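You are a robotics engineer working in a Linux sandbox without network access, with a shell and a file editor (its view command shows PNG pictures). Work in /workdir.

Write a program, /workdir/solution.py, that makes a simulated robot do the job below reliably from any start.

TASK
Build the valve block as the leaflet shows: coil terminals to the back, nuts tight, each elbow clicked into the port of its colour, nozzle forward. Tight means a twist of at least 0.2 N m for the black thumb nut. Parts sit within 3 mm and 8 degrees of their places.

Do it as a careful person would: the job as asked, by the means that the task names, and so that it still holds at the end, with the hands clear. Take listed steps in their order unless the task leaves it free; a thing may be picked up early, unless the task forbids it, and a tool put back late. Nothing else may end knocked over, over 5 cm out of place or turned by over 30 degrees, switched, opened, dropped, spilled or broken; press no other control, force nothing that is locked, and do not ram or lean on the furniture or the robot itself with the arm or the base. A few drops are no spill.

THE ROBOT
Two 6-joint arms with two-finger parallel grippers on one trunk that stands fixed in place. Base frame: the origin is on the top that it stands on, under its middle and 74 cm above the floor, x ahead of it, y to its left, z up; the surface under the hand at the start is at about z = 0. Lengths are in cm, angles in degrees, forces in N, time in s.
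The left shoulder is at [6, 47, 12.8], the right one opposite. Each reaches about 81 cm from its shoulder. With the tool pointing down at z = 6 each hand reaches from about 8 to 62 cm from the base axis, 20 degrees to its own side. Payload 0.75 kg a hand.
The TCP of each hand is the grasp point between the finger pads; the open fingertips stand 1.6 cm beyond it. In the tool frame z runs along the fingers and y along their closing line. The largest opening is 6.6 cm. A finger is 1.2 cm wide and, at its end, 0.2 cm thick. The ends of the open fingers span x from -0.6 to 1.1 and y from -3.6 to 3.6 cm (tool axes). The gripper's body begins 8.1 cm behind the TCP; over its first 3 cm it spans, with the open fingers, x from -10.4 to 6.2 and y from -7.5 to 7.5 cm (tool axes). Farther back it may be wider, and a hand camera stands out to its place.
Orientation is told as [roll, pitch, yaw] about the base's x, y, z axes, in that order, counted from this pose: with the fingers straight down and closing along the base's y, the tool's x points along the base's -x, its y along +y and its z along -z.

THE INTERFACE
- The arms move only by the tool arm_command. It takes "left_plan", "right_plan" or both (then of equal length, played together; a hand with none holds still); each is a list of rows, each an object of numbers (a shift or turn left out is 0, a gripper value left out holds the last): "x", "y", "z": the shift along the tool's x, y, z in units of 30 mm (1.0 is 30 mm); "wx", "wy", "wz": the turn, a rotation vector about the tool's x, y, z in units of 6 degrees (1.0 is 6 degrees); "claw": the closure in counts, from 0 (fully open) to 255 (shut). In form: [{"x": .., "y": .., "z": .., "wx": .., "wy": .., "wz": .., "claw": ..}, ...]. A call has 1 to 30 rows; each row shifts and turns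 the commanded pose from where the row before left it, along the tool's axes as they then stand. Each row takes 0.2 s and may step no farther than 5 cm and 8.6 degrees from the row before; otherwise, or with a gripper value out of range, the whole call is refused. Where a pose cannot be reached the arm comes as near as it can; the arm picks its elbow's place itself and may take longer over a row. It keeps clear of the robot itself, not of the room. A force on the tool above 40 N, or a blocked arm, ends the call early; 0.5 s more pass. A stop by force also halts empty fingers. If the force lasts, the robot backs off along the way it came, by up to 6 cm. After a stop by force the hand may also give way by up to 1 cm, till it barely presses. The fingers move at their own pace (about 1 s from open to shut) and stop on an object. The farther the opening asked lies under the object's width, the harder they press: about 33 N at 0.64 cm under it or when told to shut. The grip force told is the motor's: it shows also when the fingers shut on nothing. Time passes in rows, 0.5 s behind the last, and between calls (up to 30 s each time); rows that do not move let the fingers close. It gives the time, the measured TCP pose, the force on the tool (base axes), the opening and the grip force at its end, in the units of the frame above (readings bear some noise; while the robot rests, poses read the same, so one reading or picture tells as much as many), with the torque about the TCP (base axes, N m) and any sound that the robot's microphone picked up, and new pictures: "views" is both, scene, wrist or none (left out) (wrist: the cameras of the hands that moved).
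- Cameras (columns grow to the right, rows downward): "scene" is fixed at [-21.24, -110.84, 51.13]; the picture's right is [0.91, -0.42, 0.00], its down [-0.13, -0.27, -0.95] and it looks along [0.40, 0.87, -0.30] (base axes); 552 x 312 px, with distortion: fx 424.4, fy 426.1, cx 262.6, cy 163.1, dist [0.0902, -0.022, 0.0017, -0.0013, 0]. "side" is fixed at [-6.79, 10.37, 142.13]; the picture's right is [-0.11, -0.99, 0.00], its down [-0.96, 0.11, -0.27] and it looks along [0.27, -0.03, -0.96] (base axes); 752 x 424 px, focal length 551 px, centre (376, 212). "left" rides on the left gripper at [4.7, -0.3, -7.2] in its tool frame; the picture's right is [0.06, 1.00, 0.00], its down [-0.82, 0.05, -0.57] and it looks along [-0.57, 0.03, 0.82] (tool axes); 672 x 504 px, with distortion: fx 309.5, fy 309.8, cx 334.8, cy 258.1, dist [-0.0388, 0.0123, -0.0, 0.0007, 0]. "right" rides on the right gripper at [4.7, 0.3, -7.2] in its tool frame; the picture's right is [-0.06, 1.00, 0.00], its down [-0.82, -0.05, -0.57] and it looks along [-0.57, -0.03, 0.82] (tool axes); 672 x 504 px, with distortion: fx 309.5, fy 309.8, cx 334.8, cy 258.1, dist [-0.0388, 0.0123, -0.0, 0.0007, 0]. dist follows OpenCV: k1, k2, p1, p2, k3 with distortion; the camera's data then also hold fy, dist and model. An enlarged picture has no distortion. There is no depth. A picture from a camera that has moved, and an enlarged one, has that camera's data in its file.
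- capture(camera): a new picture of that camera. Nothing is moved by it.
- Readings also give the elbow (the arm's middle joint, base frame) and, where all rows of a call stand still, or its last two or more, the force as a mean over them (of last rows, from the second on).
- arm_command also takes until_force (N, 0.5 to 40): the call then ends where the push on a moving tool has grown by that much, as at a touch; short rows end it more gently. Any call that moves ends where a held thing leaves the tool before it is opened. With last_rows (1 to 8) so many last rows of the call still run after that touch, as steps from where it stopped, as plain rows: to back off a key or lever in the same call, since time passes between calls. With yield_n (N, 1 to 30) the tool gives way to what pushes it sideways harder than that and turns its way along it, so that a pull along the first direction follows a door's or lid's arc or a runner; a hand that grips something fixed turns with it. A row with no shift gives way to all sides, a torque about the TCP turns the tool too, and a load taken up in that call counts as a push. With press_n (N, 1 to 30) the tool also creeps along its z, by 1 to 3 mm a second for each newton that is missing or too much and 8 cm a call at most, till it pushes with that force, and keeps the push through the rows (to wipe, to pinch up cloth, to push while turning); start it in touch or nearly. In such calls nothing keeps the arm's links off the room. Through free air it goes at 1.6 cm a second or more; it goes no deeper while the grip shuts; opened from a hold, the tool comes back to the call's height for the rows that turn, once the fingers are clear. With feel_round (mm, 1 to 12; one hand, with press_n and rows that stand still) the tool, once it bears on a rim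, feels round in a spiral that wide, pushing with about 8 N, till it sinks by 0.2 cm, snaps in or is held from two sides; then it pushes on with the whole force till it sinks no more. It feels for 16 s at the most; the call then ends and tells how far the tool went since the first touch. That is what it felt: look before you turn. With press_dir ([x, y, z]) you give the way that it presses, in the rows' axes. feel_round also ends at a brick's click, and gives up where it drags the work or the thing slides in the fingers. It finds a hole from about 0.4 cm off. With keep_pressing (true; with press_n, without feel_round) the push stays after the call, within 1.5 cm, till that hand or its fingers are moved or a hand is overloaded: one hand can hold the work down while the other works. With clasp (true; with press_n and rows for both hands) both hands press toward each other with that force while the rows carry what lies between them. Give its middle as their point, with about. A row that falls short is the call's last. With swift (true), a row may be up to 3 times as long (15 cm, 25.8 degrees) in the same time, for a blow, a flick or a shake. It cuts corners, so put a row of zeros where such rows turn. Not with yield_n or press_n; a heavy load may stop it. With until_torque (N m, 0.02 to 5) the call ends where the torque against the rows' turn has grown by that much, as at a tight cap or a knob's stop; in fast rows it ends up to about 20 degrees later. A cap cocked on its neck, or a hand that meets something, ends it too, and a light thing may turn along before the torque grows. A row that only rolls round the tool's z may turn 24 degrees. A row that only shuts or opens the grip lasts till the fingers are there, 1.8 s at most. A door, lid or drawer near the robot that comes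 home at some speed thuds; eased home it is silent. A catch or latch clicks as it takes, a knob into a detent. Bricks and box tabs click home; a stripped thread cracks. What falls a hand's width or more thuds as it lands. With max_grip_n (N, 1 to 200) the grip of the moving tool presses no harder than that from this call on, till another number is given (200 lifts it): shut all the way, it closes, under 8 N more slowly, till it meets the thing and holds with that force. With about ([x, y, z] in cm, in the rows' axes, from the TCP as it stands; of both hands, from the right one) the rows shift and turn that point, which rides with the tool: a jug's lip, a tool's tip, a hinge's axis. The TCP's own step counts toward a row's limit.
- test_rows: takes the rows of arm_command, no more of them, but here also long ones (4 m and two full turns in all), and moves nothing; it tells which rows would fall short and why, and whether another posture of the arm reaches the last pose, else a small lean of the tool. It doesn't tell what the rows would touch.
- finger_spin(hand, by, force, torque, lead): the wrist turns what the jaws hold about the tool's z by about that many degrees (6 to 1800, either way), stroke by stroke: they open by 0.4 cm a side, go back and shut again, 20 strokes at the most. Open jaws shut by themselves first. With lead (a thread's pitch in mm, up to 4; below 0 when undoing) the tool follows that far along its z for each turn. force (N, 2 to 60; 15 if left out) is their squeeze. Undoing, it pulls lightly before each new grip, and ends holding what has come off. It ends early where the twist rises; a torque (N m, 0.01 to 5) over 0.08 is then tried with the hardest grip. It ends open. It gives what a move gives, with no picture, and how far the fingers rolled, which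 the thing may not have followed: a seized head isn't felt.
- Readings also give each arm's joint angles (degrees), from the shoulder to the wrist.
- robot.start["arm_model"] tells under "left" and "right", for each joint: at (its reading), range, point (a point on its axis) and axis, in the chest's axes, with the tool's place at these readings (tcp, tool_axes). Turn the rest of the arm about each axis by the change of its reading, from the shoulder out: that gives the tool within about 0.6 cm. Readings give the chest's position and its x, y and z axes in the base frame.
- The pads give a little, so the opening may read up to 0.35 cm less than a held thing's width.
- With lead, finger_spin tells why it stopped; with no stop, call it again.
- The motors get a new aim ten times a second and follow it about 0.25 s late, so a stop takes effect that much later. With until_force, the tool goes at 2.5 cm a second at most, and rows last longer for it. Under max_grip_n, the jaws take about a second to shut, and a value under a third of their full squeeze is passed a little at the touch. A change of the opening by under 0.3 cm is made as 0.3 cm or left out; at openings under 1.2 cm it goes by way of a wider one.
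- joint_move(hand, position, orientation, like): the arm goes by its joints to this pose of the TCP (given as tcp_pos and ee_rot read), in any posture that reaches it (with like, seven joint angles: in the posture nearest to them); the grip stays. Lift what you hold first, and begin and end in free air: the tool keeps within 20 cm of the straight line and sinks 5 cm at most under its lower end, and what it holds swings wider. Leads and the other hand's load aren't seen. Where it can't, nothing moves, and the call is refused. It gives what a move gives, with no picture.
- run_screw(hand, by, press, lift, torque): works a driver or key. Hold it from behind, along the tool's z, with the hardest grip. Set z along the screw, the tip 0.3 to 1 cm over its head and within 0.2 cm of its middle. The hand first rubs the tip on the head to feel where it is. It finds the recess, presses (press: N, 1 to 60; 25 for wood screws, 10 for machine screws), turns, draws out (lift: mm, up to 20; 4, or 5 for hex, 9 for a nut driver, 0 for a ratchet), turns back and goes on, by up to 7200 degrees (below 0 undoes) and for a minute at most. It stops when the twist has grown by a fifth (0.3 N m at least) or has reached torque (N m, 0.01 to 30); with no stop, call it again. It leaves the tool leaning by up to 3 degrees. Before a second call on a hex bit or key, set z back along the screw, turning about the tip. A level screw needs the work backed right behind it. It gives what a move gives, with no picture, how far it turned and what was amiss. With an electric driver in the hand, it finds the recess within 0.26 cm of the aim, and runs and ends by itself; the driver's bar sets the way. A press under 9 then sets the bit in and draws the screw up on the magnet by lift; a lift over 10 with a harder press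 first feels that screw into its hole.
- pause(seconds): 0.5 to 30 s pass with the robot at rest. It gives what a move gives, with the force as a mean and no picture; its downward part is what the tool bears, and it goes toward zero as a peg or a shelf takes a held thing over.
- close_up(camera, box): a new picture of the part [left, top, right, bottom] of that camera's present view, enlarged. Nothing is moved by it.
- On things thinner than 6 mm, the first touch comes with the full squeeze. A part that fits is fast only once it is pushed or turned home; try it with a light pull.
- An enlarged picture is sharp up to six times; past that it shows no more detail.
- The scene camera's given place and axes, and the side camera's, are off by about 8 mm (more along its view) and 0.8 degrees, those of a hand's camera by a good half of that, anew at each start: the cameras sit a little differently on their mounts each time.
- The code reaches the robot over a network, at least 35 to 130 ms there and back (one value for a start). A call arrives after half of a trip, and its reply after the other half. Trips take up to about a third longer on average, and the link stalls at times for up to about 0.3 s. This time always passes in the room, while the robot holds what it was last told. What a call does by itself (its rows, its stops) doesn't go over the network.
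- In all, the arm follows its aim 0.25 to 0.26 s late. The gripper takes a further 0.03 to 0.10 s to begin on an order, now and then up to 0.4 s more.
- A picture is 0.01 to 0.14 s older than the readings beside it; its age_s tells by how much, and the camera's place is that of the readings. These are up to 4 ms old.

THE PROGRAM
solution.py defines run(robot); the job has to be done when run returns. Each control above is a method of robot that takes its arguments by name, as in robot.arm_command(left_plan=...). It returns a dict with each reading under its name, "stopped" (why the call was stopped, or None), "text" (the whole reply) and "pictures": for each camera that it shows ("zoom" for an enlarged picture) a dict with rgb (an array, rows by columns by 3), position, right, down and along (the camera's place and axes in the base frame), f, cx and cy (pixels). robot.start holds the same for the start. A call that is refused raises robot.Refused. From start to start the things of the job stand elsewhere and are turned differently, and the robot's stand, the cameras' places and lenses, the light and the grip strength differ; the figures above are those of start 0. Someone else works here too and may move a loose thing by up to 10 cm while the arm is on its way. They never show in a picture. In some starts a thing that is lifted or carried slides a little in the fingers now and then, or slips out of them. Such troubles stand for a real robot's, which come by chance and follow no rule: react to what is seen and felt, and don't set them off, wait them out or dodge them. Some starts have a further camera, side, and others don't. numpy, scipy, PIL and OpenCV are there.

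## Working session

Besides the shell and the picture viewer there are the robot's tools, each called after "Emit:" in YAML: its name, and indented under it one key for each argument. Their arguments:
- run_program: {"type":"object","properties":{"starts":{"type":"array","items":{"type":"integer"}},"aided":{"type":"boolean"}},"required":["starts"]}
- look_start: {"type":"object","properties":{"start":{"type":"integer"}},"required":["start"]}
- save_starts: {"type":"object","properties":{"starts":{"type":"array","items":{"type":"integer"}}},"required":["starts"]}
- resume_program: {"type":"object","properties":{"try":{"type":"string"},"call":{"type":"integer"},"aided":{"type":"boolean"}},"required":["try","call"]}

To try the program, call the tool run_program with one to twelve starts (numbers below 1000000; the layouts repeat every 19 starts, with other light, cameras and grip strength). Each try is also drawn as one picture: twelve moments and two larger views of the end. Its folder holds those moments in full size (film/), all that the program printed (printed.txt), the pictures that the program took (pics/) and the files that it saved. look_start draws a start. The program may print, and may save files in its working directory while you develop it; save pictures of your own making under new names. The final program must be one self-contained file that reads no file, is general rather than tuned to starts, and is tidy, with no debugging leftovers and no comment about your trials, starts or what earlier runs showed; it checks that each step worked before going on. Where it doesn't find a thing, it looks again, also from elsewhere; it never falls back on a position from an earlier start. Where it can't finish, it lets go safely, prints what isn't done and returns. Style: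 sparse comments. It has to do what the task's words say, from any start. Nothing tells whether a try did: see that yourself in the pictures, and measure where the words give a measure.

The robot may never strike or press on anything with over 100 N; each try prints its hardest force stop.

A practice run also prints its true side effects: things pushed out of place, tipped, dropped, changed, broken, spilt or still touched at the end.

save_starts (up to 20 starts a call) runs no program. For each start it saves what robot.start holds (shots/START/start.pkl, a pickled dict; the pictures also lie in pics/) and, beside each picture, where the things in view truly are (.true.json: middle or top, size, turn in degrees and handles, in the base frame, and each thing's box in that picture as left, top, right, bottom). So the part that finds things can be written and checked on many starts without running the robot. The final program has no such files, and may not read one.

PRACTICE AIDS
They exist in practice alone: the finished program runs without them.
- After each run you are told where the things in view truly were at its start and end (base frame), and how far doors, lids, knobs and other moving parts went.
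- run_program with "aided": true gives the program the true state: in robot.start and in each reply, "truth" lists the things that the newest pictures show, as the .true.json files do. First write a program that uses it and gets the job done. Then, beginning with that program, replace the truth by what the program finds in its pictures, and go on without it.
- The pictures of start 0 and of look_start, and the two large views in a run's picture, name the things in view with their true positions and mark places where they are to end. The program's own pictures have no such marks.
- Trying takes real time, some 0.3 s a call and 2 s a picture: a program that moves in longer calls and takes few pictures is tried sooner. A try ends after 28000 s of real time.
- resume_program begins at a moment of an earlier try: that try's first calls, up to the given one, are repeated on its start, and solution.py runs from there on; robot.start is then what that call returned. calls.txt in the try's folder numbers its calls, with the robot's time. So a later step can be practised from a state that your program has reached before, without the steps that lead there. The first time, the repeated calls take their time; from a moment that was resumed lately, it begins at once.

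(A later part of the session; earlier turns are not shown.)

```bash
sed -n 520,1000p /workdir/solution.py
```

```text
        spread = np.r_[spread, 0.025 / norm(np.cross(points - points.mean(0), self.ray / norm(self.ray))).mean()]
        local, prior, d = inv(pivot) @ pose, np.diag(1 / np.square(spread)), np.zeros(7)
        for share in (1, 1, 0.7, 0.5, 0.3, 0.2, 0.1, 0):
            matches = []
            for view in views:
                T = frame(d[6] * self.ray) @ self.pose
                P, D, ink = shape.edges(at(inv(T), view.eye))
                seen = view.shows(at(T, P))
                if seen.sum() > 5:
                    P, D = P[seen], D[seen] @ T[:3, :3].T
                    scale = view.f / norm(at(T, P.mean(0)) - view.eye)
                    span = max(2.0, 0.04 * scale, share * reach * scale)
                    blur = max(0.8, 0.022 * scale)
                    matches.append((view, P, span, *view.find_edges(at(T, P), D, ink[seen], span)))
            if not matches:
                return
            for _ in range(3):
                J, error, weight, span = np.hsplit(np.vstack([self.rows(pivot, d, *m) for m in matches]), (7, 8, 9))
                trust = weight / (1 + (error / (0.25 * span)) ** 2) * (2 / span) ** 0.5
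                self.info = J.T @ (J * trust)
                A = np.linalg.cholesky(self.info + prior)
                b = np.linalg.solve(A, self.info @ d - (J.T @ (trust * error))[:, 0])
                d = lsq_linear(A.T, b, np.outer((-2.5, 2.5), spread), 'bvls').x
                self.pose = pivot @ twist(d) @ local
        self.count, self.score, self.moved = len(error), np.mean(weight / (1 + (error / blur) ** 4)), d

    def rows(self, pivot, d, view, P, span, found, normal, weight):
        X = at(self.pose, P)
        uv = view.pixels(X + d[6] * self.ray)
        slope = np.c_[normal * view.f, -((uv - view.centre) * normal).sum(1)] / at(inv(view.pose), X)[:, 2:]
        slope = slope @ view.pose[:3, :3].T
        shift = slope @ pivot[:3, :3]
        spin = np.radians(np.cross(at(inv(pivot), X) - d[:3], shift))
        return np.c_[shift, spin, slope @ self.ray, ((uv - found) * normal).sum(1), weight, np.full(len(P), span)]


def weighting(info, floor):
    """The matrix that scales a pose's misfit by how sure the fit was; it is never surer than `floor`."""
    return np.linalg.cholesky(np.linalg.inv(np.linalg.inv(info + 1e-3 * np.eye(6)) + np.diag(np.square(floor)))).T


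def plugged(view, mouth):
    """Whether a plunger's even grey top fills the mouth of a brass tube."""
    disc = loop(mouth, np.linspace(0.05, 0.3, 4).repeat(8))
    green, chroma = view.read(view.rgb, disc)[:, 1], view.read(view.chroma, disc)
    return view.shows(disc).mean() > 0.9 and norm(chroma).mean() < 0.4 and green.std() < 0.25 * green.mean()


def find_rings(view):
    """The colours and centres of what looks like the ring round a port."""
    vivid = (norm(view.chroma) > 0.3) & (view.rgb.max(2) > 50)
    _, _, stats, centres = cv2.connectedComponentsWithStats(vivid.astype(np.uint8))
    rings = []
    for p in view.on_plane(centres[stats[:, 4] > 40], TOP):
        band, rim = loop(p, 0.8), loop(p, 1.35)
        if view.shows(band).all() and view.read(vivid, band).mean() > 0.8 and view.read(vivid, rim).mean() < 0.2:
            hue = heading(np.median(view.read(view.chroma, band), 0))
            rings.append((COLOURS[np.argmin(np.abs(wrap(hue - np.array([-5, -80, -155, 125]))))], p))
    return rings


# ---------------------------------------------------------------- finding things

CORNER, CELL, SIZE = np.array([-15.0, -65.0]), 0.2, (475, 650)
GRID = CORNER + CELL * np.moveaxis(np.indices(SIZE), 0, -1)


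def share(views, names, z):
    """For each cell of the bench: which share of the pictures shows these colours at this height."""
    flats = np.array([view.flat((*CORNER, z), CELL, SIZE) for view in views])
    return (among(flats, names).sum(0) / ((flats > 0).sum(0) + 0.2)).astype(np.float32)


def peaks(image, least, apart):
    n = 2 * int(apart / CELL) + 1
    cells = np.argwhere((image >= cv2.dilate(image, np.ones((n, n)))) & (image > least))
    kept = []
    for cell in sorted(cells, key=lambda cell: -image[tuple(cell)]):
        if all(norm(cell - other) * CELL > apart for other in kept):
            kept.append(cell)
    return [CORNER + CELL * cell for cell in kept]


def find_tent(bare, block):
    """The middle of the leaflet's front edge: where the bare mat ends behind the block."""
    stencil = np.pad(np.full((40, 210), -1, np.float32), ((8, 0), (8, 8)), constant_values=2)
    options = []
    for yaw in np.arange(-21, 21.1, 1.5):
        T = block @ frame(R=rz(yaw)) @ frame((5, -50, 0))
        warp = np.c_[T[1::-1, 1::-1], (T[1::-1, 3] - CORNER[::-1]) / CELL]
        turned = cv2.warpAffine(bare.astype(np.float32), warp, (500, 130), flags=cv2.WARP_INVERSE_MAP, borderValue=0.5)
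        _, score, _, (j, i) = cv2.minMaxLoc(cv2.matchTemplate(turned, stencil, cv2.TM_CCORR))
        options.append((score, T @ frame(((i + 8) * CELL, (j + 113) * CELL, 0))))
    return max(options, key=lambda option: option[0])[1]


def nearest(views, point, count=3):
    seeing = [view for view in views if view.shows(point[None])[0]]
    return sorted(seeing, key=lambda view: norm(view.eye - point) ** 2 / view.eye[2])[:count]


def match(look, spot, views, rests, roam):
    """The poses near a spot, best first, in which the part's colours fit the pictures."""
    centre, cell = np.r_[spot, at(rests[0][0], look.points)[:, 2].max() - 0.4], np.clip(look.radius / 18, 0.08, 0.22)
    half, slide = int((look.radius + 0.7) / cell), int(roam / cell)
    paints = sorted({names for _, names in look.patches})
    sheets = []
    for view in nearest(views, centre, None):
        labels = view.flat(centre - np.array([1, 1, 0]) * (half + slide) * cell, cell, (2 * (half + slide) + 1,) * 2)
        if labels[half + slide, half + slide] and len(sheets) < 3:
            layers = [among(labels, names) for names in paints + [look.patches[-1][1]]]
            sheets.append((view.eye, np.float32(layers + [labels > 0])))
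    found = []
    for (rest, odd), yaw in itertools.product(rests, look.turns) if sheets else ():
        T = frame((*spot, 0), rz(yaw)) @ rest
        patches = [at(T, P) for P, _ in look.patches]
        total = weight = 0
        for eye, layers in sheets:
            canvas = np.zeros((2 * half + 1,) * 2, np.uint8)
            for i in np.argsort([-norm(P.mean(0) - eye) for P in patches]):
                P = eye + (patches[i] - eye) * (centre[2] - eye[2]) / (patches[i][:, 2:] - eye[2])
                rim = cv2.convexHull(np.int32(((P - centre)[:, 1::-1] / cell + half) * 16))
                cv2.fillConvexPoly(canvas, rim, paints.index(look.patches[i][1]) + 1, shift=4)
            outside = cv2.distanceTransform(np.uint8(canvas == 0), cv2.DIST_L2, 3) * cell
            masks = [(canvas == i + 1) * bool(names) for i, names in enumerate(paints)]
            masks += [(outside > 0.15) & (outside < 0.8), np.any(masks, 0)]
            *hits, stray, seen = (cv2.matchTemplate(layer, np.float32(mask), cv2.TM_CCORR)
                                  for layer, mask in zip(layers, masks))
            part = seen / (masks[-1].sum() + 1)
            overlap = part * sum(hits) / (0.6 * seen + 0.4 * masks[-1].sum() + 2 * stray + 1)
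            total += overlap + 2 * cv2.dilate(overlap, np.ones((5, 5)))
            weight += part + 2 * cv2.dilate(part, np.ones((5, 5)))
        _, score, _, (j, i) = cv2.minMaxLoc(total / (weight + 0.03))
        found.append((score - odd, frame(((i - slide) * cell, (j - slide) * cell, 0)) @ T))
    return sorted(found, key=lambda pair: -pair[0])


# ---------------------------------------------------------------- the arms

class Arm:
    """One arm. Its pose is the true one: the readings corrected by what its camera has seen."""

    WAIST = -75.5, 63  # farther round, the arm would meet its own foot
    SLACK = np.array([0.3, 0.55, 0.4, 0.2, 0.25, 0.35])  # how far friction keeps each joint behind its aim
    STIFFNESS = np.array([5, 5, 3, 1, 1, 1])  # N m a degree
    DOUBT = np.r_[[1, 0.4, 0.4, 2.5, 2.5, 2.5], [0.2, 0.2],  # the joints' offsets and sag
                  [0.35, 0.35, 0.5, 0.5, 0.5, 0.5], [1.5, 0.4, 0.2, 0.1, 0.1, 0.2]]  # the camera's mount, the stand

    def __init__(self, robot, side, clicked):
        self.robot, self.side, self.sign = robot, side, 1 if side == 'left' else -1
        self.chain = Chain(robot.start['arm_model'][side], robot.start['chest position'])
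        self.limits = self.chain.limits + (5.0, -5.0)
        self.limits[0] = sorted(np.multiply(self.WAIST, self.sign))
        self.errors, self.lag = np.zeros(20), np.zeros(6)
        self.sightings, self.tip, self.clicked = [], np.eye(4), clicked
        self.part = self.load = self.last_seen = None
        self.take(robot.start)
        picture = robot.start['pictures'][side]
        self.told_mount = inv(self.chain.fk(self.q)) @ camera_pose(picture)
        self.focal, self.size = picture['f'], np.array(picture['rgb'].shape[1::-1])

    def take(self, reply):
        R = Rotation.from_euler('xyz', reply[self.side + '_ee_rot'], degrees=True).as_matrix() @ DOWN
        self.q = self.chain.ik(frame(reply[self.side + '_tcp_pos'], R))[0]
        self.opening, self.reply = reply[self.side + '_opening'], reply
        self.force, self.torque = np.array(reply[self.side + '_force']), reply[self.side + '_moment'][2]
        for sound in re.findall(r'\b(snap|click|pop)\b', reply['text']) if self.part in ELBOWS.values() else ():
            (self.clicked.discard if sound == 'pop' else self.clicked.add)(self.part)

    def bias(self, q):
        elbow, wrist, _ = self.chain.points(q)
        out = rz(q[..., 0])[..., 0]
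        levers = [((wrist - p) * out).sum(-1)[..., None] / 30 for p in (self.chain.shoulder, elbow)]
        return self.errors[:6] + sum(k * lever * u for k, lever, u in zip(self.errors[6:8], levers, np.eye(6)[1:]))

    @property
    def stand(self):
        return frame(self.chain.shoulder) @ twist(self.errors[14:]) @ frame(-self.chain.shoulder)

    @property
    def mount(self):
        return inv(self.tip) @ self.told_mount @ twist(self.errors[8:14])

    @property
    def pose(self):
        return self.locate(self.q)

    def locate(self, q):
        return self.stand @ self.chain.fk(q + self.bias(q)) @ self.tip

    def joints(self, T):
        q, margin = self.chain.ik(inv(self.stand) @ T @ inv(self.tip))
        return q - self.bias(q), margin

    def strain(self, T):
        """What it costs the arm to take these poses; infinite where it can't."""
        q, margin = self.joints(T)
        room = np.minimum(q - self.limits[:, 0], self.limits[:, 1] - q).min(-1)
        cost = np.maximum(2.5 - margin, 0) + np.maximum(5 - room, 0) / 8 + np.maximum(35 - q[..., 4], 0) / 10
        cost += np.maximum(22 - norm((self.chain.points(q)[1] - self.chain.shoulder)[..., :2]), 0) / 2
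        return np.where((margin > 0.5) & (room > 0) & (q[..., 4] > 15), cost + np.abs(q[..., 5]) / 200, np.inf)

    def calibrate(self, block, free):
        """Fits the joints' and the mount's errors, and the block's place if it is free, to the sightings."""
        home = self.chain.ik(tool(self.chain.shoulder + (35, 0, -5)))[0]  # here the tip is where it is read

        def misfit(x):
            self.errors = x[:20]
            place = block @ twist([x[20], x[21], 0, 0, 0, x[22]])
            cameras = self.locate(np.array([s[0] for s in self.sightings])) @ self.mount
            rows = np.ravel([w @ offset(place, C @ seen) for C, (_, seen, w) in zip(cameras, self.sightings)])
            return np.r_[rows / (1 + (rows / 3) ** 2) ** 0.3, x[:20] / self.DOUBT, x[20:] * (0.2 if free else 1e3),
                         (self.locate(home) - self.chain.fk(home))[:3, 3] / 0.3]

        x = least_squares(misfit, np.r_[self.errors, 0, 0, 0], x_scale='jac', max_nfev=30).x
        misfit(x)
        return block @ twist([x[20], x[21], 0, 0, 0, x[22]])

    def sight_fingers(self, views):
        for view in views:
            view.pose, view.screens = self.mount, []
        fit = Fit(views, Shape(fingers(views[0].opening)), np.eye(4), [0.4] * 6, 0.6)
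        if fit.score > 0.5:
            self.tip = self.tip @ frame(fit.pose[:3, 3])
        for view in views:
            self.register(view)

    def look(self, point=None, zoom=1.0):
        """A picture from the hand's camera, enlarged round a point if one is given."""
        if zoom <= 1:
            picture = self.robot.capture(camera=self.side)['pictures'][self.side]
        else:
            p, half = at(inv(self.pose @ self.mount), point), self.size / 2 / zoom
            middle = np.clip(p[:2] / p[2] * self.focal + self.size / 2, half, self.size - half)
            window = np.r_[middle - half, middle + half].round(1).tolist()
            picture = self.robot.close_up(camera=self.side, box=window)['pictures']['zoom']
        view = View(picture)
        self.q = view.q = self.chain.ik(view.pose @ inv(self.told_mount))[0]
        view.arm, view.opening = self, self.opening
        return self.register(view)

    def register(self, view):
        view.hand = self.locate(view.q)
        view.pose = view.hand @ self.mount
        view.screens = [(view.hand, solid) for solid in fingers(view.opening) + finger_roots(view.opening)]
        return view

    def rows(self, path):
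        poses = self.chain.fk(np.vstack([self.q + self.lag, path]))
        return [dict(zip(('x', 'y', 'z', 'wx', 'wy', 'wz'), (offset(A, B) / [3, 3, 3, 6, 6, 6]).tolist()))
                for A, B in zip(poses, poses[1:])]

    def play(self, path, opening=None, pressing=False, **options):
        """Runs through joint angles, a row each. The motors' aim stays beyond a touch only while pressing."""
        for i in range(0, len(path), 30):
            part = path[i:i + 30]
            rows = self.rows(part)
            if opening is not None:
                rows[0]['claw'] = float(np.clip(255 * (1 - opening / WIDE), 0, 255))
            self.take(self.robot.arm_command(**{self.side + '_plan': rows}, **options))
            if self.reply['stopped']:
                self.lag = np.zeros(6)
                return False
            self.lag = part[-1] - self.q if pressing else np.clip(part[-1] - self.q, -self.SLACK, self.SLACK)
        return True

    def grip(self, opening):
        self.take(self.robot.arm_command(**{self.side + '_plan': [{'claw': 255 * max(1 - opening / WIDE, 0.0)}]}))

    @property
    def holding(self):
        squeezing = self.reply[self.side + '_grip_force'] > 5
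        return self.load is not None and self.opening > 0.6 * self.load.width and squeezing

    def check_grip(self):
        if not self.holding:
            raise Trouble('the %s slipped out of the fingers' % self.load.kind.name)

    def release(self, ground):
        """Opens as wide as the neighbours allow, and backs off."""
        poses = np.array([self.pose, self.pose @ BACK])
        self.grip(min(self.load.width + np.array([0.4, 0.7, 1, 1.4]), key=lambda w: ground.cramp(poses, w).max() - w))
        self.load = None
        self.move(self.pose @ BACK)

    def roll(self, angle, step, **options):
        """Turns the hand about its own axis; false if that was stopped."""
        n = int(abs(angle) / step) + 1
        self.take(self.robot.arm_command(**{self.side + '_plan': [{'wz': float(angle / n / 6)}] * n}, **options))
        self.lag[5] = np.sign(angle) * self.SLACK[5]
        if self.reply['stopped']:
            self.lag = np.zeros(6)
        return not self.reply['stopped']

    def wrist_step(self, point, shift):
        """The turns of the wrist joints, which have the least friction, that shift a point in x, y and yaw."""
        J = np.array([drift(self.pose, T, point) for T in self.locate(self.q + 0.01 * np.eye(6)[3:])]) / 0.01
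        return np.r_[0, 0, 0, np.linalg.solve(J @ J.T + 0.003 * np.eye(3), J @ shift)]

    @property
    def levers(self):
        """How far the tool shifts for a degree of each joint."""
        return (self.chain.fk(self.q + 0.01 * np.eye(6)) - self.chain.fk(self.q))[:, :3, 3] / 0.01

    @property
    def give(self):
        """How far the aim has to go down for a newton more."""
        return 0.3 * np.sum(self.levers[:, 2] ** 2 / self.STIFFNESS)

    def push(self, force):
        """Sets the motors' aim so that the tool presses down with this force, and hardly sideways."""
        d = np.degrees(self.levers / 100) @ ((self.force - (0, 0, force)) * (0.5, 0.5, 0.9)) / self.STIFFNESS
        return self.play(self.q + self.lag + np.linspace(0, 1, 4)[1:, None] * d, pressing=True)

    def nudge(self, goal, point, down):
        """Lowers the aim and steers a point of the tool over its place."""
        d = self.joints(raised(self.pose, -down))[0] - self.q
        d += self.wrist_step(point, 0.7 * drift(self.pose, goal, point))
        if abs(d[5]) > 0.05 and np.sign(d[5]) * self.lag[5] < 0.2:
            self.lag[5] += 0.3 * np.sign(d[5])
        return self.play(self.q + self.lag + np.linspace(0, 1, 4)[1:, None] * d, pressing=True)

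    def stir(self, point, radius, yaw):
        """Rubs a point of the tool round in a spiral, out and back, and rocks the tool about the upright."""
        t = np.linspace(0, 1, 25)[1:]
        shifts = np.sin(np.pi * t)[:, None] * np.c_[radius * rz(1080 * t)[:, :2, 0], yaw * np.sin(8 * np.pi * t)]
        return self.play(self.q + self.lag + [self.wrist_step(point, shift) for shift in shifts], pressing=True)

    def timed(self, path, speed=1.0):
        """The joint angles of a path at even times, starting and ending gently."""
        poses = self.chain.fk(path)
        steps = [offset(A, B) for A, B in zip(poses, poses[1:])]
        rows = np.r_[0, np.cumsum([max(norm(d[:3]) / 4, norm(d[3:]) / 7.5, 1e-6) for d in steps])]
        t = np.linspace(0, 1, int(1.6 * rows[-1] / speed) + 3)[1:]
        return np.stack([np.interp((3 - 2 * t) * t * t * rows[-1], rows, q) for q in path.T], 1)

    def straight(self, A, B):
        return self.joints(np.array([between(A, B, t) for t in np.linspace(0, 1, 7)]))[0]

    def follow(self, legs, speed=1.0, **options):
        path = np.vstack([self.timed(leg, speed) for leg in legs] + [legs[-1][-1]])
        drive = np.clip(np.diff(np.vstack([self.q, path]), axis=0) * 1e3, -1, 1)
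        for i in range(1, len(drive)):
            drive[i] += drive[i - 1] * (1 - np.abs(drive[i]))
        return self.play(path + drive * self.SLACK, **options)

    def move(self, goal, speed=0.6, **options):
        return self.follow([self.straight(self.pose, goal)], speed, **options)

    def within_reach(self, T):
        inward = np.r_[self.chain.shoulder[:2] - T[:2, 3], 0]
        options = frame(np.arange(30)[:, None] * inward / norm(inward)) @ T
        return options[np.argmax(self.joints(options)[1] > 0.7)] if self.joints(T)[1] < 0.4 else T

    def route(self, goal, ground, opening, then=()):
        """A way up, across and down, as low as the ground allows; None if the robot itself is in the way."""
        wide, load = max(self.opening, opening or 0), self.load and at(self.load.hold, self.load.kind.points)
        for height in np.arange(min(self.pose[2, 3], goal[2, 3]), 36, 1.5):
            up, over = (self.within_reach(raised(T, max(height - T[2, 3], 0))) for T in (self.pose, goal))
            across = np.linspace(self.joints(up)[0], self.joints(over)[0], 50)
            if ground.free(self.locate(across), wide, load).all():
                legs = [self.straight(self.pose, up), across, self.straight(over, goal)]
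                path = np.vstack([across[::7], legs[2][-1]] + [self.joints(T)[0] for T in then])
                if 'would fall short:' not in self.robot.test_rows(**{self.side + '_plan': self.rows(path)})['text']:
                    return [leg for leg in legs if np.ptp(leg, axis=0).max() > 0.3] or [across]
                return None

    def travel(self, goal, ground, opening=None, then=()):
        """Goes to a pose, if it can, and if it can go on from there to the poses in `then`."""
        for _ in range(2):
            legs = self.route(goal, ground, opening, then)
            if legs is None:
                return False
            if not self.follow(legs, opening=opening):
                break
            miss = offset(self.pose, goal)
            if norm(miss[:3]) < 1.5 and norm(miss[3:]) < 5:
                return True
        raise Trouble('the %s arm did not get to its pose' % self.side)

    def settle(self, goal, across=0.06, up=0.15, turned=0.7, tries=6, point=(0, 0, 0)):
        """Brings a point of the tool to its place with the fewest joints, each driven past its friction."""
        scale = np.array([across, across, up, turned, turned, turned])
        tip = frame(point)

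        def error(T):
            return np.r_[(goal @ tip - T @ tip)[:3, 3], rotvec(goal[:3, :3] @ T[:3, :3].T)] / scale

        for _ in range(tries):
            now = error(self.pose)
            if norm(now[:2]) < 1 and np.abs(now[2:]).max() < 1 or norm(self.force) > 12:
                return
            J = np.array([now - error(T) for T in self.locate(self.q + 0.01 * np.eye(6))]).T / 0.01
            choices = []
            for used in np.array(list(itertools.product((1, 0), repeat=6))[:-1]):
                d = np.linalg.lstsq(J * used, now, rcond=None)[0] * used
                choices.append((np.sum((J @ d - now) ** 2) + 0.01 * np.sum((J * used) ** 2), d))
            d = min(choices, key=lambda choice: choice[0])[1]
            d /= max(np.abs(d).sum() / 4, 1)
            self.play(np.tile(self.q + np.where(d != 0, d + np.sign(d) * self.SLACK, 0.6 * self.lag), (2, 1)))


class Ground:
    """How high things stand over the bench, on grids that widen them by a tight, a fair and a roomy margin."""

    CELL, CORNER, SIZE, MARGINS = 0.125, np.array([-25, -75]), (880, 1200), (0.05, 0.45, 1.2)

    def __init__(self, obstacles, floor=0.0):
        self.maps = [np.full(self.SIZE, floor, np.float32) for _ in self.MARGINS]
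        for outline, top in sorted(obstacles, key=lambda obstacle: obstacle[1]):
            rim = [self.cells(outline)[:, ::-1].astype(np.int32)]
            for heights, margin in zip(self.maps, self.MARGINS):
                cv2.fillPoly(heights, rim, max(float(top), floor))
                cv2.polylines(heights, rim, True, max(float(top), floor), int(2 * margin / self.CELL) + 1)

    @classmethod
    def cells(cls, P):
        return np.clip((P[..., :2] - cls.CORNER) / cls.CELL + 0.5, 0, np.array(cls.SIZE) - 1).astype(int)

    def height(self, level, P):
        i = self.cells(P)
        return self.maps[level][i[..., 0], i[..., 1]]

    def gap(self, level, poses, P):
        """The least height of the points over the ground, in each of the poses."""
        P = P @ np.swapaxes(poses[:, :3, :3], 1, 2) + poses[:, None, :3, 3]
        return (P[..., 2] - self.height(level, P)).min(1)

    def free(self, poses, opening, load=None):
        """In which poses the hand has the room that it needs on its way."""
        points = np.vstack(hand_points(opening) + (() if load is None else (load,)))
        return self.gap(2, poses, points) > 0.8

    def cramp(self, poses, opening):
        """What it costs the hand to work in these poses; infinite where it would touch something."""
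        tips, body = hand_points(opening)
        tight, fair, roomy = (self.gap(level, poses, tips) for level in range(3))
        near, far = (self.gap(level, poses, body) for level in (1, 2))
        cost = np.clip(0.25 - tight, 0, 1) * 4 + 1.5 * (fair < -0.1) + 0.5 * (roomy < -0.1) + np.clip(2 - far, 0, 2)
        return np.where((tight > -0.05) & (near > 0.5), cost, np.inf)


def outlines(T, solids):
    placed = [at(T, solid.points) for solid in solids]
    return [(cv2.convexHull(np.float32(P[:, :2]))[:, 0], P[:, 2].max()) for P in placed]


class Thing:
    """A part on the bench. If a hand put it there, `left` tells the place and the pose that it was let go in."""

    def __init__(self, kind, pose, score=1.0, guesses=(), left=None):
        self.kind, self.pose, self.score, self.guesses = kind, pose, score, list(guesses)
        self.left, self.sure = left, left is not None

    @property
    def middle(self):
        return at(self.pose, self.kind.middle)

    def covers(self, point):
        rim = cv2.convexHull(np.float32(at(self.pose, self.kind.points)[:, :2]))
        return cv2.pointPolygonTest(rim, (float(point[0]), float(point[1])), True) > -0.3


class Bench:
    """What stands where: the fixed things, the loose parts and the parts that are built in."""

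    def __init__(self, shoulders):
        self.shoulders, self.loose, self.built, self.tumbled = shoulders, [], [], False
        self.fixed, self.racks, self.boxes = [], [], []
        self.block = self.ports = self.shape = self.mat = self.hidden = None

    def find_block(self, rings):
        for four in itertools.combinations(sorted(rings, key=lambda ring: -ring[1][1]), 4):
            colours, P = zip(*four)
            steps = np.diff(P, axis=0)
            if len(set(colours)) == 4 and np.abs(norm(steps) - 4).max() < 0.6 and np.ptp(steps, axis=0).max() < 0.5:
                R = rz(heading(steps.sum(0)) + 90)
                self.block = frame(np.mean(P, 0) - R @ (PORT_X, 0, TOP), R)
                self.ports, self.shape = colours, block_shape(colours)
        return self.block is not None
```

```bash
sed -n 1000,1400p /workdir/solution.py
```

```text
    def sight_block(self, view):
        """Notes how the block lies before the camera, for the arm's calibration."""
        ports = {colour: (PORT_X, y, TOP) for colour, y in zip(self.ports, ROW) if colour != 'yellow'}
        rings = [(ports[colour], view.pixels(p)) for colour, p in find_rings(view)
                 if colour in ports and norm(at(self.block, ports[colour]) - p) < 5]
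        if len(rings) > 1:
            (P, uv), spread = zip(*rings), np.array([3, 3, 1, 2, 2, 5])
            pose = self.block @ twist(least_squares(
                lambda d: np.r_[(view.pixels(at(self.block @ twist(d), P)) - uv).ravel(), d / spread], np.zeros(6)).x)
            fit = Fit([view], self.shape, pose, spread, 0.5, pose)
            if fit.score > 0.4:
                sureness = weighting(fit.info[:6, :6] / 4, [0.03] * 3 + [0.1] * 3)
                view.arm.sightings.append((view.q, inv(view.pose) @ fit.pose, sureness))

    def chart(self, views):
        """Finds the leaflet and the racks. Whatever else hides a wide piece of the mat counts as a box."""
        self.fixed = [(self.block, BLOCK_BULK + POSTS + self.shape.solids), (np.eye(4), MAST)]
        self.fixed += [(frame(p * (1, 1, 0)), FEET) for p in self.shoulders]
        for view in views:
            view.label()
        bare = share(views, 'mat', 0) > 0.05
        self.fixed.append((find_tent(bare, self.block), TENT))
        self.boxes, self.racks = [], []
        free = self.ground().height(1, GRID) < 0.5
        small, large = (cv2.getStructuringElement(cv2.MORPH_ELLIPSE, (n, n)) for n in (33, 61))
        hidden = cv2.dilate(cv2.morphologyEx(np.uint8(~bare & free), cv2.MORPH_OPEN, small), np.ones((9, 9)))
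        hidden = cv2.morphologyEx(hidden, cv2.MORPH_CLOSE, large)
        within = (np.abs(GRID - self.block[:2, 3]) < (34, 56)).all(-1) & (GRID[..., 0] > -8)
        self.mat, self.hidden = free & within & (hidden == 0), hidden.copy()
        hidden[:int((12 - CORNER[0]) / CELL)] = 0
        rims = cv2.findContours(hidden, cv2.RETR_EXTERNAL, cv2.CHAIN_APPROX_SIMPLE)[0]
        self.boxes = [(CORNER + CELL * rim[:, 0, ::-1], 10) for rim in rims]
        self.screen(views)
        fits = [[Fit(nearest(views, rack.middle), shape, rack.pose, [0.5, 0.5, 0.1, 0.1, 0.1, 3], 0.6)
                 for shape in (ELBOW_RACK, PLUNGER_RACK)] for rack in self.search(views, [RACK], [])[:2]]
        fits.sort(key=lambda pair: pair[1].score - pair[0].score)
        self.racks = [pair[i].pose for i, pair in enumerate(fits)]

    def ground(self, without=None, floor=0.0):
        groups = self.fixed + [(T, RACK_BULK) for T in self.racks]
        groups += [(thing.pose, thing.kind.shape.solids) for thing in self.loose + self.built if thing is not without]
        return Ground(self.boxes + [outline for group in groups for outline in outlines(*group)], floor)

    def screen(self, views):
        groups = self.fixed + [(thing.pose, thing.kind.shape.solids) for thing in self.built]
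        for view in views:
            view.label([(T, solid) for T, solids in groups for solid in solids])
            for z in np.arange(0, 10, 1.5):
                back = np.linalg.inv(view.homography((*CORNER, z), CELL))
                hidden = cv2.warpPerspective(self.hidden, back, view.size, flags=EXACT, borderValue=int(z == 0))
                view.labels[hidden > 0] = 0

    def bare(self, ground, spot, radius):
        disc = loop((*spot, 0), np.linspace(0, radius, 5).repeat(16), 80)
        cells = np.int32((disc[:, :2] - CORNER) / CELL)
        return ground.height(0, disc).max() == 0 and self.mat[tuple(cells.T)].all()

    def place(self, x, y, z, depth, yaw=0, final=True, **options):
        return Place(self.block @ frame((x, y, z), rz(yaw)), (self.shape, self.block), depth, final=final, **options)

    def seats(self, kind):
        if kind is PLUNGER:
            return [self.place(TUBE_X, y, TOP + 1.4, 1.3, drop=1.3) for y in ROW]
        if kind is COIL:
            return [self.place(TUBE_X, y, TOP + 0.4, 2.3, drop=0.4) for y in ROW]
        if kind is BAR:
            return [self.place(TUBE_X, 0, 5.9, 2.5, drop=0.1, lean=25)]
        if kind is NUT:
            return [self.place(TUBE_X, y, NUT_START, 1, drop=0.7, lean=35) for y in STUDS]
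        return [self.place(*self.port(kind), 1.4)]

    def vacancies(self, kind):
        taken = [thing.pose[:2, 3] for thing in self.built if thing.kind is kind]
        return [seat for seat in self.seats(kind) if all(norm(seat.pose[:2, 3] - p) > 1 for p in taken)]

    def port(self, kind):
        return PORT_X, ROW[self.ports.index(kind.name.split()[0])], TOP

    def holes(self, kind):
        """Where an elbow can stand: in its rack or, if the arms share no other place, loosely in another port."""
        holes = [Place(frame(hole, rz(yaw)), (ELBOW_RACK, rack), 1.3, cost=2)
                 for rack in self.racks[:1] for hole in at(rack, HOLES) for yaw in range(0, 360, 30)]
        return holes + [self.place(PORT_X, y, TOP + 0.4, 1, yaw, False, cost=12) for y, colour in zip(ROW, self.ports)
                        if kind is not ELBOWS[colour] for yaw in (-60, -30, 0, 30, 60)]

    def search(self, views, kinds, known, region=True):
        """The things of these kinds that the pictures show, the surest first."""
        found = []
        for kind, look in [(kind, look) for kind in kinds for look in kind.looks[:1 + self.tumbled]]:
            evidence = share(views, look.patches[-1][1], look.height) * (self.mat & region)
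            sharp, blunt = (cv2.GaussianBlur(evidence, (0, 0), k * look.spread / CELL) for k in (1, 3))
            spots = [spot for spot in peaks(sharp - blunt, 0.05, look.radius)
                     if not any(thing.covers(spot) for thing in known)]
            for spot in spots[:2 * kind.count + 4]:
                options = match(look, spot, views, look.rests, 0.6 + look.spread * 0.6)
                for hole in at(self.racks[0], HOLES) if kind in ELBOWS.values() and self.racks else ():
                    if norm(hole[:2] - spot) < 2.5:
                        options += match(look, hole[:2], views, [(frame((0, 0, hole[2])), 0)], 0.4)
                if options:
                    options.sort(key=lambda option: -option[0])
                    found.append(Thing(kind, options[0][1], options[0][0], options))
        kept = []
        for thing in sorted(found, key=lambda thing: -thing.score):
            rivals = [other for other in known + kept if other.covers(thing.middle)]
            if not rivals and thing.score > 0.45:
                kept.append(thing)
            elif rivals and rivals[0].kind is thing.kind:
                rivals[0].guesses = sorted(rivals[0].guesses + thing.guesses, key=lambda guess: -guess[0])
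        return kept

    def update(self, views, centre=(0, 0), radius=200):
        """Brings the loose parts round a point up to date with the pictures."""
        self.screen(views)
        for view in views:
            racks = view.silhouette([(T, solid) for T in self.racks for solid in RACK_BULK])
            view.labels[racks & among(view.labels, 'dark wood')] = LABELS.index('mat')
        region = norm(GRID - centre[:2]) < radius + 2
        known = [thing for thing in self.loose if norm(thing.middle[:2] - centre[:2]) > radius
                 or not any(view.read(view.labels, at(thing.pose, thing.kind.points)).all() for view in views)]
        for kinds in [BAR], [COIL, NUT, *ELBOWS.values()], [PLUNGER]:
            known += self.search(views, kinds, known, region)
        self.loose = known


# ---------------------------------------------------------------- choosing grasps

class Place:
    """A pose to let go of a part in. It lies `depth` down a hole or pin of the fixture, and then falls by `drop`."""

    def __init__(self, pose, fixture=None, depth=0.0, drop=0.0, lean=52, cost=0.0, final=False, near=False):
        self.pose, self.fixture, self.depth, self.drop = pose, fixture, depth, drop
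        self.lean, self.cost, self.final, self.near = lean, cost, final, near


def column(things, name):
    return np.array([getattr(thing, name) for thing in things])


class Plan:
    """The cheapest way for a part to one of its seats, put down for new grasps where that helps."""

    def __init__(self, arms, bench, thing, used, direct):
        self.arms, self.bench, self.thing, self.kind, self.used = arms, bench, thing, thing.kind, used
        self.ground, self.seats = bench.ground(thing), bench.vacancies(thing.kind)
        self.firm = [grasp for grasp in self.kind.grasps if grasp.lifts]
        self.consider(self.seats, self.firm)
        if self.cost > 7 and not direct:
            self.consider(self.seats + self.stops(), self.firm)
        if self.cost > 25 and not direct:
            shifts = list(self.shifts()) if self.kind is BAR else []
            self.consider(self.places + shifts, self.firm + list(self.slanting()))

    def slanting(self):
        """Grasps for a part that lies awkwardly: they lean sideways, and stay high enough to clear the mat."""
        for grasp, slant in itertools.product(self.kind.grasps, (0, 6, -6, 12, -12)):
            H = self.thing.pose @ grasp.hand @ frame(PAD, rx(slant)) @ frame(-PAD)
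            lift = max(0.05 - at(H, hand_points(grasp.width + 1)[0])[:, 2].min(), 0) if H[2, 2] < -0.6 else np.inf
            if lift < 0.45:
                cost = grasp.cost + abs(slant) / 3 + 5 * lift + 4 * grasp.lifts
                yield Grasp(self.kind, inv(self.thing.pose) @ raised(H, lift), grasp.width, cost, grasp.lifts, False)

    def shifts(self):
        """Places that the part can be dragged to, straight over bare mat."""
        start, middle = self.thing.pose, frame(self.thing.middle)
        for dx, dy, yaw in itertools.product(range(-8, 9, 4), range(-8, 9, 4), range(-40, 41, 20)):
            end = frame((dx, dy, 0)) @ middle @ frame(R=rz(yaw)) @ inv(middle) @ start
            if self.clear([between(start, end, t) for t in (0.2, 0.4, 0.6, 0.8)], 1) and self.clear([end], 2):
                yield Place(end, cost=4 + norm([dx, dy, yaw / 5]) / 4, near=True)

    def clear(self, poses, level):
        rim = np.vstack([self.kind.points, along(self.kind.points, 1)[0]])
        return all(self.ground.height(level, at(T, rim)).max() == 0 for T in poses)

    def costs(self, places, grasps, leeway=0):
        """For each arm, place, twin pose of the part and grasp: what it costs to work there."""
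        hands = (column(places, 'pose')[:, None] @ self.kind.twins)[:, :, None] @ column(grasps, 'hand')
        leans, finals, near, depths = (column(places, name)[:, None, None]
                                       for name in ('lean', 'final', 'near', 'depth'))
        unturned = np.arange(len(self.kind.twins))[:, None] == 0
        tilt = np.degrees(np.arccos(np.clip(-hands[..., 2, 2], -1, 1)))
        allowed = np.where(column(grasps, 'lifts'), column(grasps, 'square') | (depths == 0), near & unturned)
        allowed = allowed & (tilt < leans + leeway)
        openings = np.broadcast_to(column(grasps, 'width') + np.where(finals, 0.4, 1.0), tilt.shape)
        costs = np.full((len(self.arms),) + tilt.shape, np.inf)
        for opening in np.unique(openings[allowed]):
            chosen = allowed & (openings == opening)
            H = hands[chosen]
            cost = np.array([np.max([arm.strain(T) for T in (H, H @ BACK, raised(H, 2))], 0) for arm in self.arms])
            for i in np.array_split(np.flatnonzero(np.isfinite(cost).any(0)), len(H) // 2000 + 1):
                cost[:, i] += np.maximum(self.ground.cramp(H[i], opening), self.ground.cramp(H[i] @ BACK, opening))
            costs[:, chosen] = cost + (tilt[chosen] / 25) ** 2
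        return costs + finals * (1 + hands[..., 0, 0])

    def consider(self, places, grasps):
        takes = self.costs([Place(self.thing.pose, near=True)], grasps)[:, 0]
        takes += 3 * np.array([[[self.used.count((arm, grasp)) for grasp in grasps]] for arm in self.arms])
        firm, finals = column(grasps, 'square'), column(places, 'final')
        useful = firm | np.isfinite(takes).any((0, 1))
        self.places, self.choices = places, list(itertools.compress(grasps, useful))
        table = self.costs(places, self.choices).min(2) + column(self.choices, 'cost')
        self.values = np.where(finals, column(places, 'cost'), np.inf)
        for _ in range(4):
            onward = (table + self.values[:, None]).min(1, keepdims=True)
            self.values = np.where(finals, 0, (table + onward)[..., firm[useful]].min((0, 2))) + column(places, 'cost')
        self.totals = takes[..., useful] + onward

    @property
    def cost(self):
        return self.totals.min()

    def stops(self, drop=0.0):
        """Bare spots of the mat, and holes, where the part can be put down on its way."""
        kind, spots = self.kind, []
        rests = [(rest, odd) for look in kind.looks[:1 + self.bench.tumbled] for rest, odd in look.rests[:3]]
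        for spot in sorted(itertools.product(range(14, 46, 2), range(-36, 37, 2)), key=lambda p: abs(p[1])):
            if all(norm(np.subtract(spot, other)) > 7 for other in spots) and self.bench.bare(self.ground, spot, 3.5):
                spots.append(spot)
        stops = [Place(frame((*spot, drop), rz(yaw)) @ rest, drop=drop, cost=4 + 40 * odd)
                 for spot in spots for rest, odd in rests
                 for yaw in range(0, 360 // len(kind.twins) if rest[2, 2] > 0.9 else 360, 30)]
        stops = [stop for stop in stops if self.clear([stop.pose], 2)]
        if kind in ELBOWS.values():
            others = [thing.middle for thing in self.bench.loose + self.bench.built if thing is not self.thing]
            stops += [place for place in self.bench.holes(kind)
                      if all(norm(place.pose[:2, 3] - other[:2]) > 2.5 for other in others)]
        return stops

    def grasps(self):
        """The best grasps, in turn: the arm, the part's twin pose and the grasp."""
        totals = self.totals.copy()
        for _ in range(12):
            a, t, g = best = np.unravel_index(np.argmin(totals), totals.shape)
            if np.isfinite(totals[best]):
                totals[best] = np.inf
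                yield self.arms[a], self.thing.pose @ self.kind.twins[t], self.choices[g]
        raise Trouble('no grasp brings the %s to its seat' % self.kind.name)

    def destinations(self, arm, seats=True):
        """The best places for the part as it lies in the hand, in turn, and its pose at each."""
        for drop in None, 0, 0.6:
            if drop is not None:
                self.consider(self.seats + self.stops(drop), self.firm)
            costs = self.costs(self.places, [arm.load], 8)[self.arms.index(arm), ..., 0]
            costs += self.values[:, None].clip(max=99)
            costs[column(self.places, 'final') & (not seats)] = np.inf
            for _ in range(8):
                i, t = best = np.unravel_index(np.argmin(costs), costs.shape)
                if np.isfinite(costs[best]):
                    costs[best] = np.inf
                    yield self.places[i], self.places[i].pose @ self.kind.twins[t]
        raise Trouble('there is nowhere to put the %s' % self.kind.name)


# ---------------------------------------------------------------- the job

SURVEY = [(22, 14, 0, 0), (38, 22, 0, 0), (48, 38, 0, 0), (27, 40, 0, 0), (14, 30, 0, 15), (9, 16, -5, 25)]
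ASPECTS = [(0, 0, 0, 20), (35, -15, 0, 17), (-40, 10, 15, 17), (-85, 0, 0, 19), (0, -25, -15, 16), (-20, -10, 30, 18)]
LOOKS = np.array([rz(yaw) @ ry(pitch) @ rx(roll) @ DOWN for yaw in range(-180, 180, 20)
                  for pitch in range(-30, 46, 15) for roll in range(-30, 31, 15)])


class Job:
    def __init__(self, robot):
        self.robot, self.clicked = robot, set()
        self.arms = [Arm(robot, side, self.clicked) for side in ('left', 'right')]
        self.bench = Bench([arm.chain.shoulder for arm in self.arms])
        self.ground, self.tried, self.used, self.tight = Ground([], 24), [], [], 0
        self.plan = self.placing = self.trouble = None

    def park(self, arm):
        goal = tool((24, 38 * arm.sign, 28))
        if norm((arm.pose - goal)[:3, 3]) > 4:
            arm.travel(goal, self.ground, WIDE)

    def use(self, arm):
        self.park(self.arms[arm is self.arms[0]])
        return arm

    def survey(self, aside=0):
        views = []
        for arm, (x, y, yaw, pitch) in itertools.product(self.arms, SURVEY):
            pose = tool((x - aside / 2, (y + aside) * arm.sign, 28), (yaw + 3 * aside) * arm.sign, pitch)
            self.use(arm).travel(pose, self.ground, WIDE)
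            views.append(arm.look())
        return views

    def calibrate(self, views):
        for view in views:
            self.bench.sight_block(view)
        for arm in self.arms:
            if arm.sightings:
                self.bench.block = arm.calibrate(self.bench.block, arm is self.arms[0])

    def circle_block(self, arm):
        """Looks at the block from several sides."""
        target = at(self.bench.block, (-1, 2 * arm.sign, TOP))
        sideways = rz(heading(target - arm.chain.shoulder))[:, 1]
        for yaw, pitch, roll, distance in ASPECTS:
            R = np.array([rot(-lean * sideways) @ rz(yaw * arm.sign) @ ry(k * pitch) @ rx(k * roll * arm.sign) @ DOWN
                          for k in (1, 0.6, 0.2) for lean in (0, 8, 16, 24)])
            poses = frame(target - R @ at(arm.mount, (0, -0.35 * distance, distance)), R)
            for pose in poses[np.isfinite(arm.strain(poses)) & self.ground.free(poses, WIDE)][:1]:
                self.use(arm).travel(pose, self.ground, WIDE)
                yield arm.look()

    def prepare(self):
        """Finds the block, calibrates both arms on it and maps the bench."""
        for arm in self.arms:
            arm.move(arm.within_reach(raised(arm.pose, max(28 - arm.pose[2, 3], 0.1))))
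        views = []
        for aside in 0, 3, 6:
            views += self.survey(aside)
            if any(self.bench.find_block(find_rings(view)) for view in views):
                break
        else:
            raise Trouble('the manifold is not in sight')
        self.calibrate(views)
        self.bench.chart([view.arm.register(view) for view in views])
        self.ground = self.bench.ground(floor=4)
        for arm in self.arms:
            for view in self.circle_block(arm):
                self.calibrate([view])
                views.append(view)
            arm.sight_fingers([view for view in views if view.arm is arm][2:5])
        self.bench.chart([view.arm.register(view) for view in views])
        self.bench.update(views)
        self.ground = self.bench.ground(floor=3)

    def view(self, point, distance=17):
        """A picture down on a point, from the arm that gets there best."""
        options = []
        for arm in self.arms:
            ray = at(arm.mount, (0, -0.25 * distance, distance))
            poses = frame(point - LOOKS @ ray, LOOKS)
            slant = 1 + (LOOKS @ (ray - arm.mount[:3, 3]))[:, 2] / distance
            cost = arm.strain(poses) + 10 * slant + np.abs(arm.joints(poses)[0] - arm.q).max(1) / 150
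            cost += 0.08 * (norm(point - arm.chain.shoulder) + np.where(self.ground.free(poses, WIDE), 0, np.inf))
            options += zip(cost, itertools.repeat(arm), poses)
        for cost, arm, pose in sorted(options, key=lambda option: option[0])[:60:3]:
            if np.isfinite(cost) and self.use(arm).travel(pose, self.ground, WIDE):
                return arm.look()
        raise Trouble('no view of the point %s' % point.round())

    def inspect(self, thing):
        """The part as a near look shows it, or None if it is not there."""
        self.bench.loose.remove(thing)
        if thing.left and thing.left[0].depth and self.confirm(None, thing.kind, *thing.left):
            return None
        view, kind = self.view(thing.middle), thing.kind
        self.bench.update([view], thing.middle, 6 + kind.radius)
        near = [other for other in self.bench.loose if other.kind is kind and norm(other.middle - thing.middle) < 3]
        if not near:
            self.bench.update([self.view(thing.middle, 28)], thing.middle, 14)
            return None
        thing, tried, count = near[0], [], 9 if self.bench.tumbled else 5
        view = view.arm.look(thing.middle, np.clip(11 / kind.radius, 1, 4))
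        for score, guess in thing.guesses:
            if len(tried) < count and all(norm(offset(guess, other)[3:]) > 40 for _, other in tried):
                tried.append((score, guess))
        fits = [(score, Fit([view], kind.shape, guess, [0.5, 0.5, 0.1, 0.3, 0.3, 10], 0.4)) for score, guess in tried]
        _, best = max(fits, key=lambda pair: 2 * pair[0] + pair[1].score + kind.whiteness(view, pair[1].pose))
        if best.score < 0.25:
            self.bench.loose.remove(thing)
            return None
        thing.pose = best.pose
        return thing

    def next_part(self, kind):
        def promise(thing):
            return thing.score - 0.2 * sum(norm(thing.middle - spot) < 2 for other, spot in self.tried if other is kind)

        surveys = 0
        for _ in range(10):
            least = 0.4 - 0.3 * surveys
            things = [thing for thing in self.bench.loose if thing.kind is kind and promise(thing) > least]
            if things:
                thing = max(things, key=promise)
                thing = thing if thing.sure else self.inspect(thing)
                if thing:
                    self.tried.append((kind, thing.middle))
                    thing.sure = False
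                    return thing
            elif surveys < 2:
                surveys, self.bench.tumbled = surveys + 1, True
                self.bench.update(self.survey((3, -3)[surveys - 1]))
        raise Trouble('no %s is in sight' % kind.name)

    def pick(self, plan):
        thing, kind = plan.thing, plan.kind
        for arm, pose, grasp in plan.grasps():
            goal = pose @ grasp.hand
            opening = min(grasp.width + np.array([1.8, 1.4, 1]), key=lambda w: plan.ground.cramp(goal[None], w)[0])
            if self.use(arm).travel(goal @ BACK, self.ground, opening, [goal]):
                break
        self.used.append((arm, grasp))
        arm.part = kind
        view = arm.look(at(pose, kind.middle), np.clip(6 / kind.radius, 1, 4))
        fit = Fit([view], kind.shape, pose, [0.4, 0.4, 0.1, 0.3, 0.3, 5], 0.6)
        if fit.score < 0.3:
            raise Trouble('the %s is not where it was' % kind.name)
```

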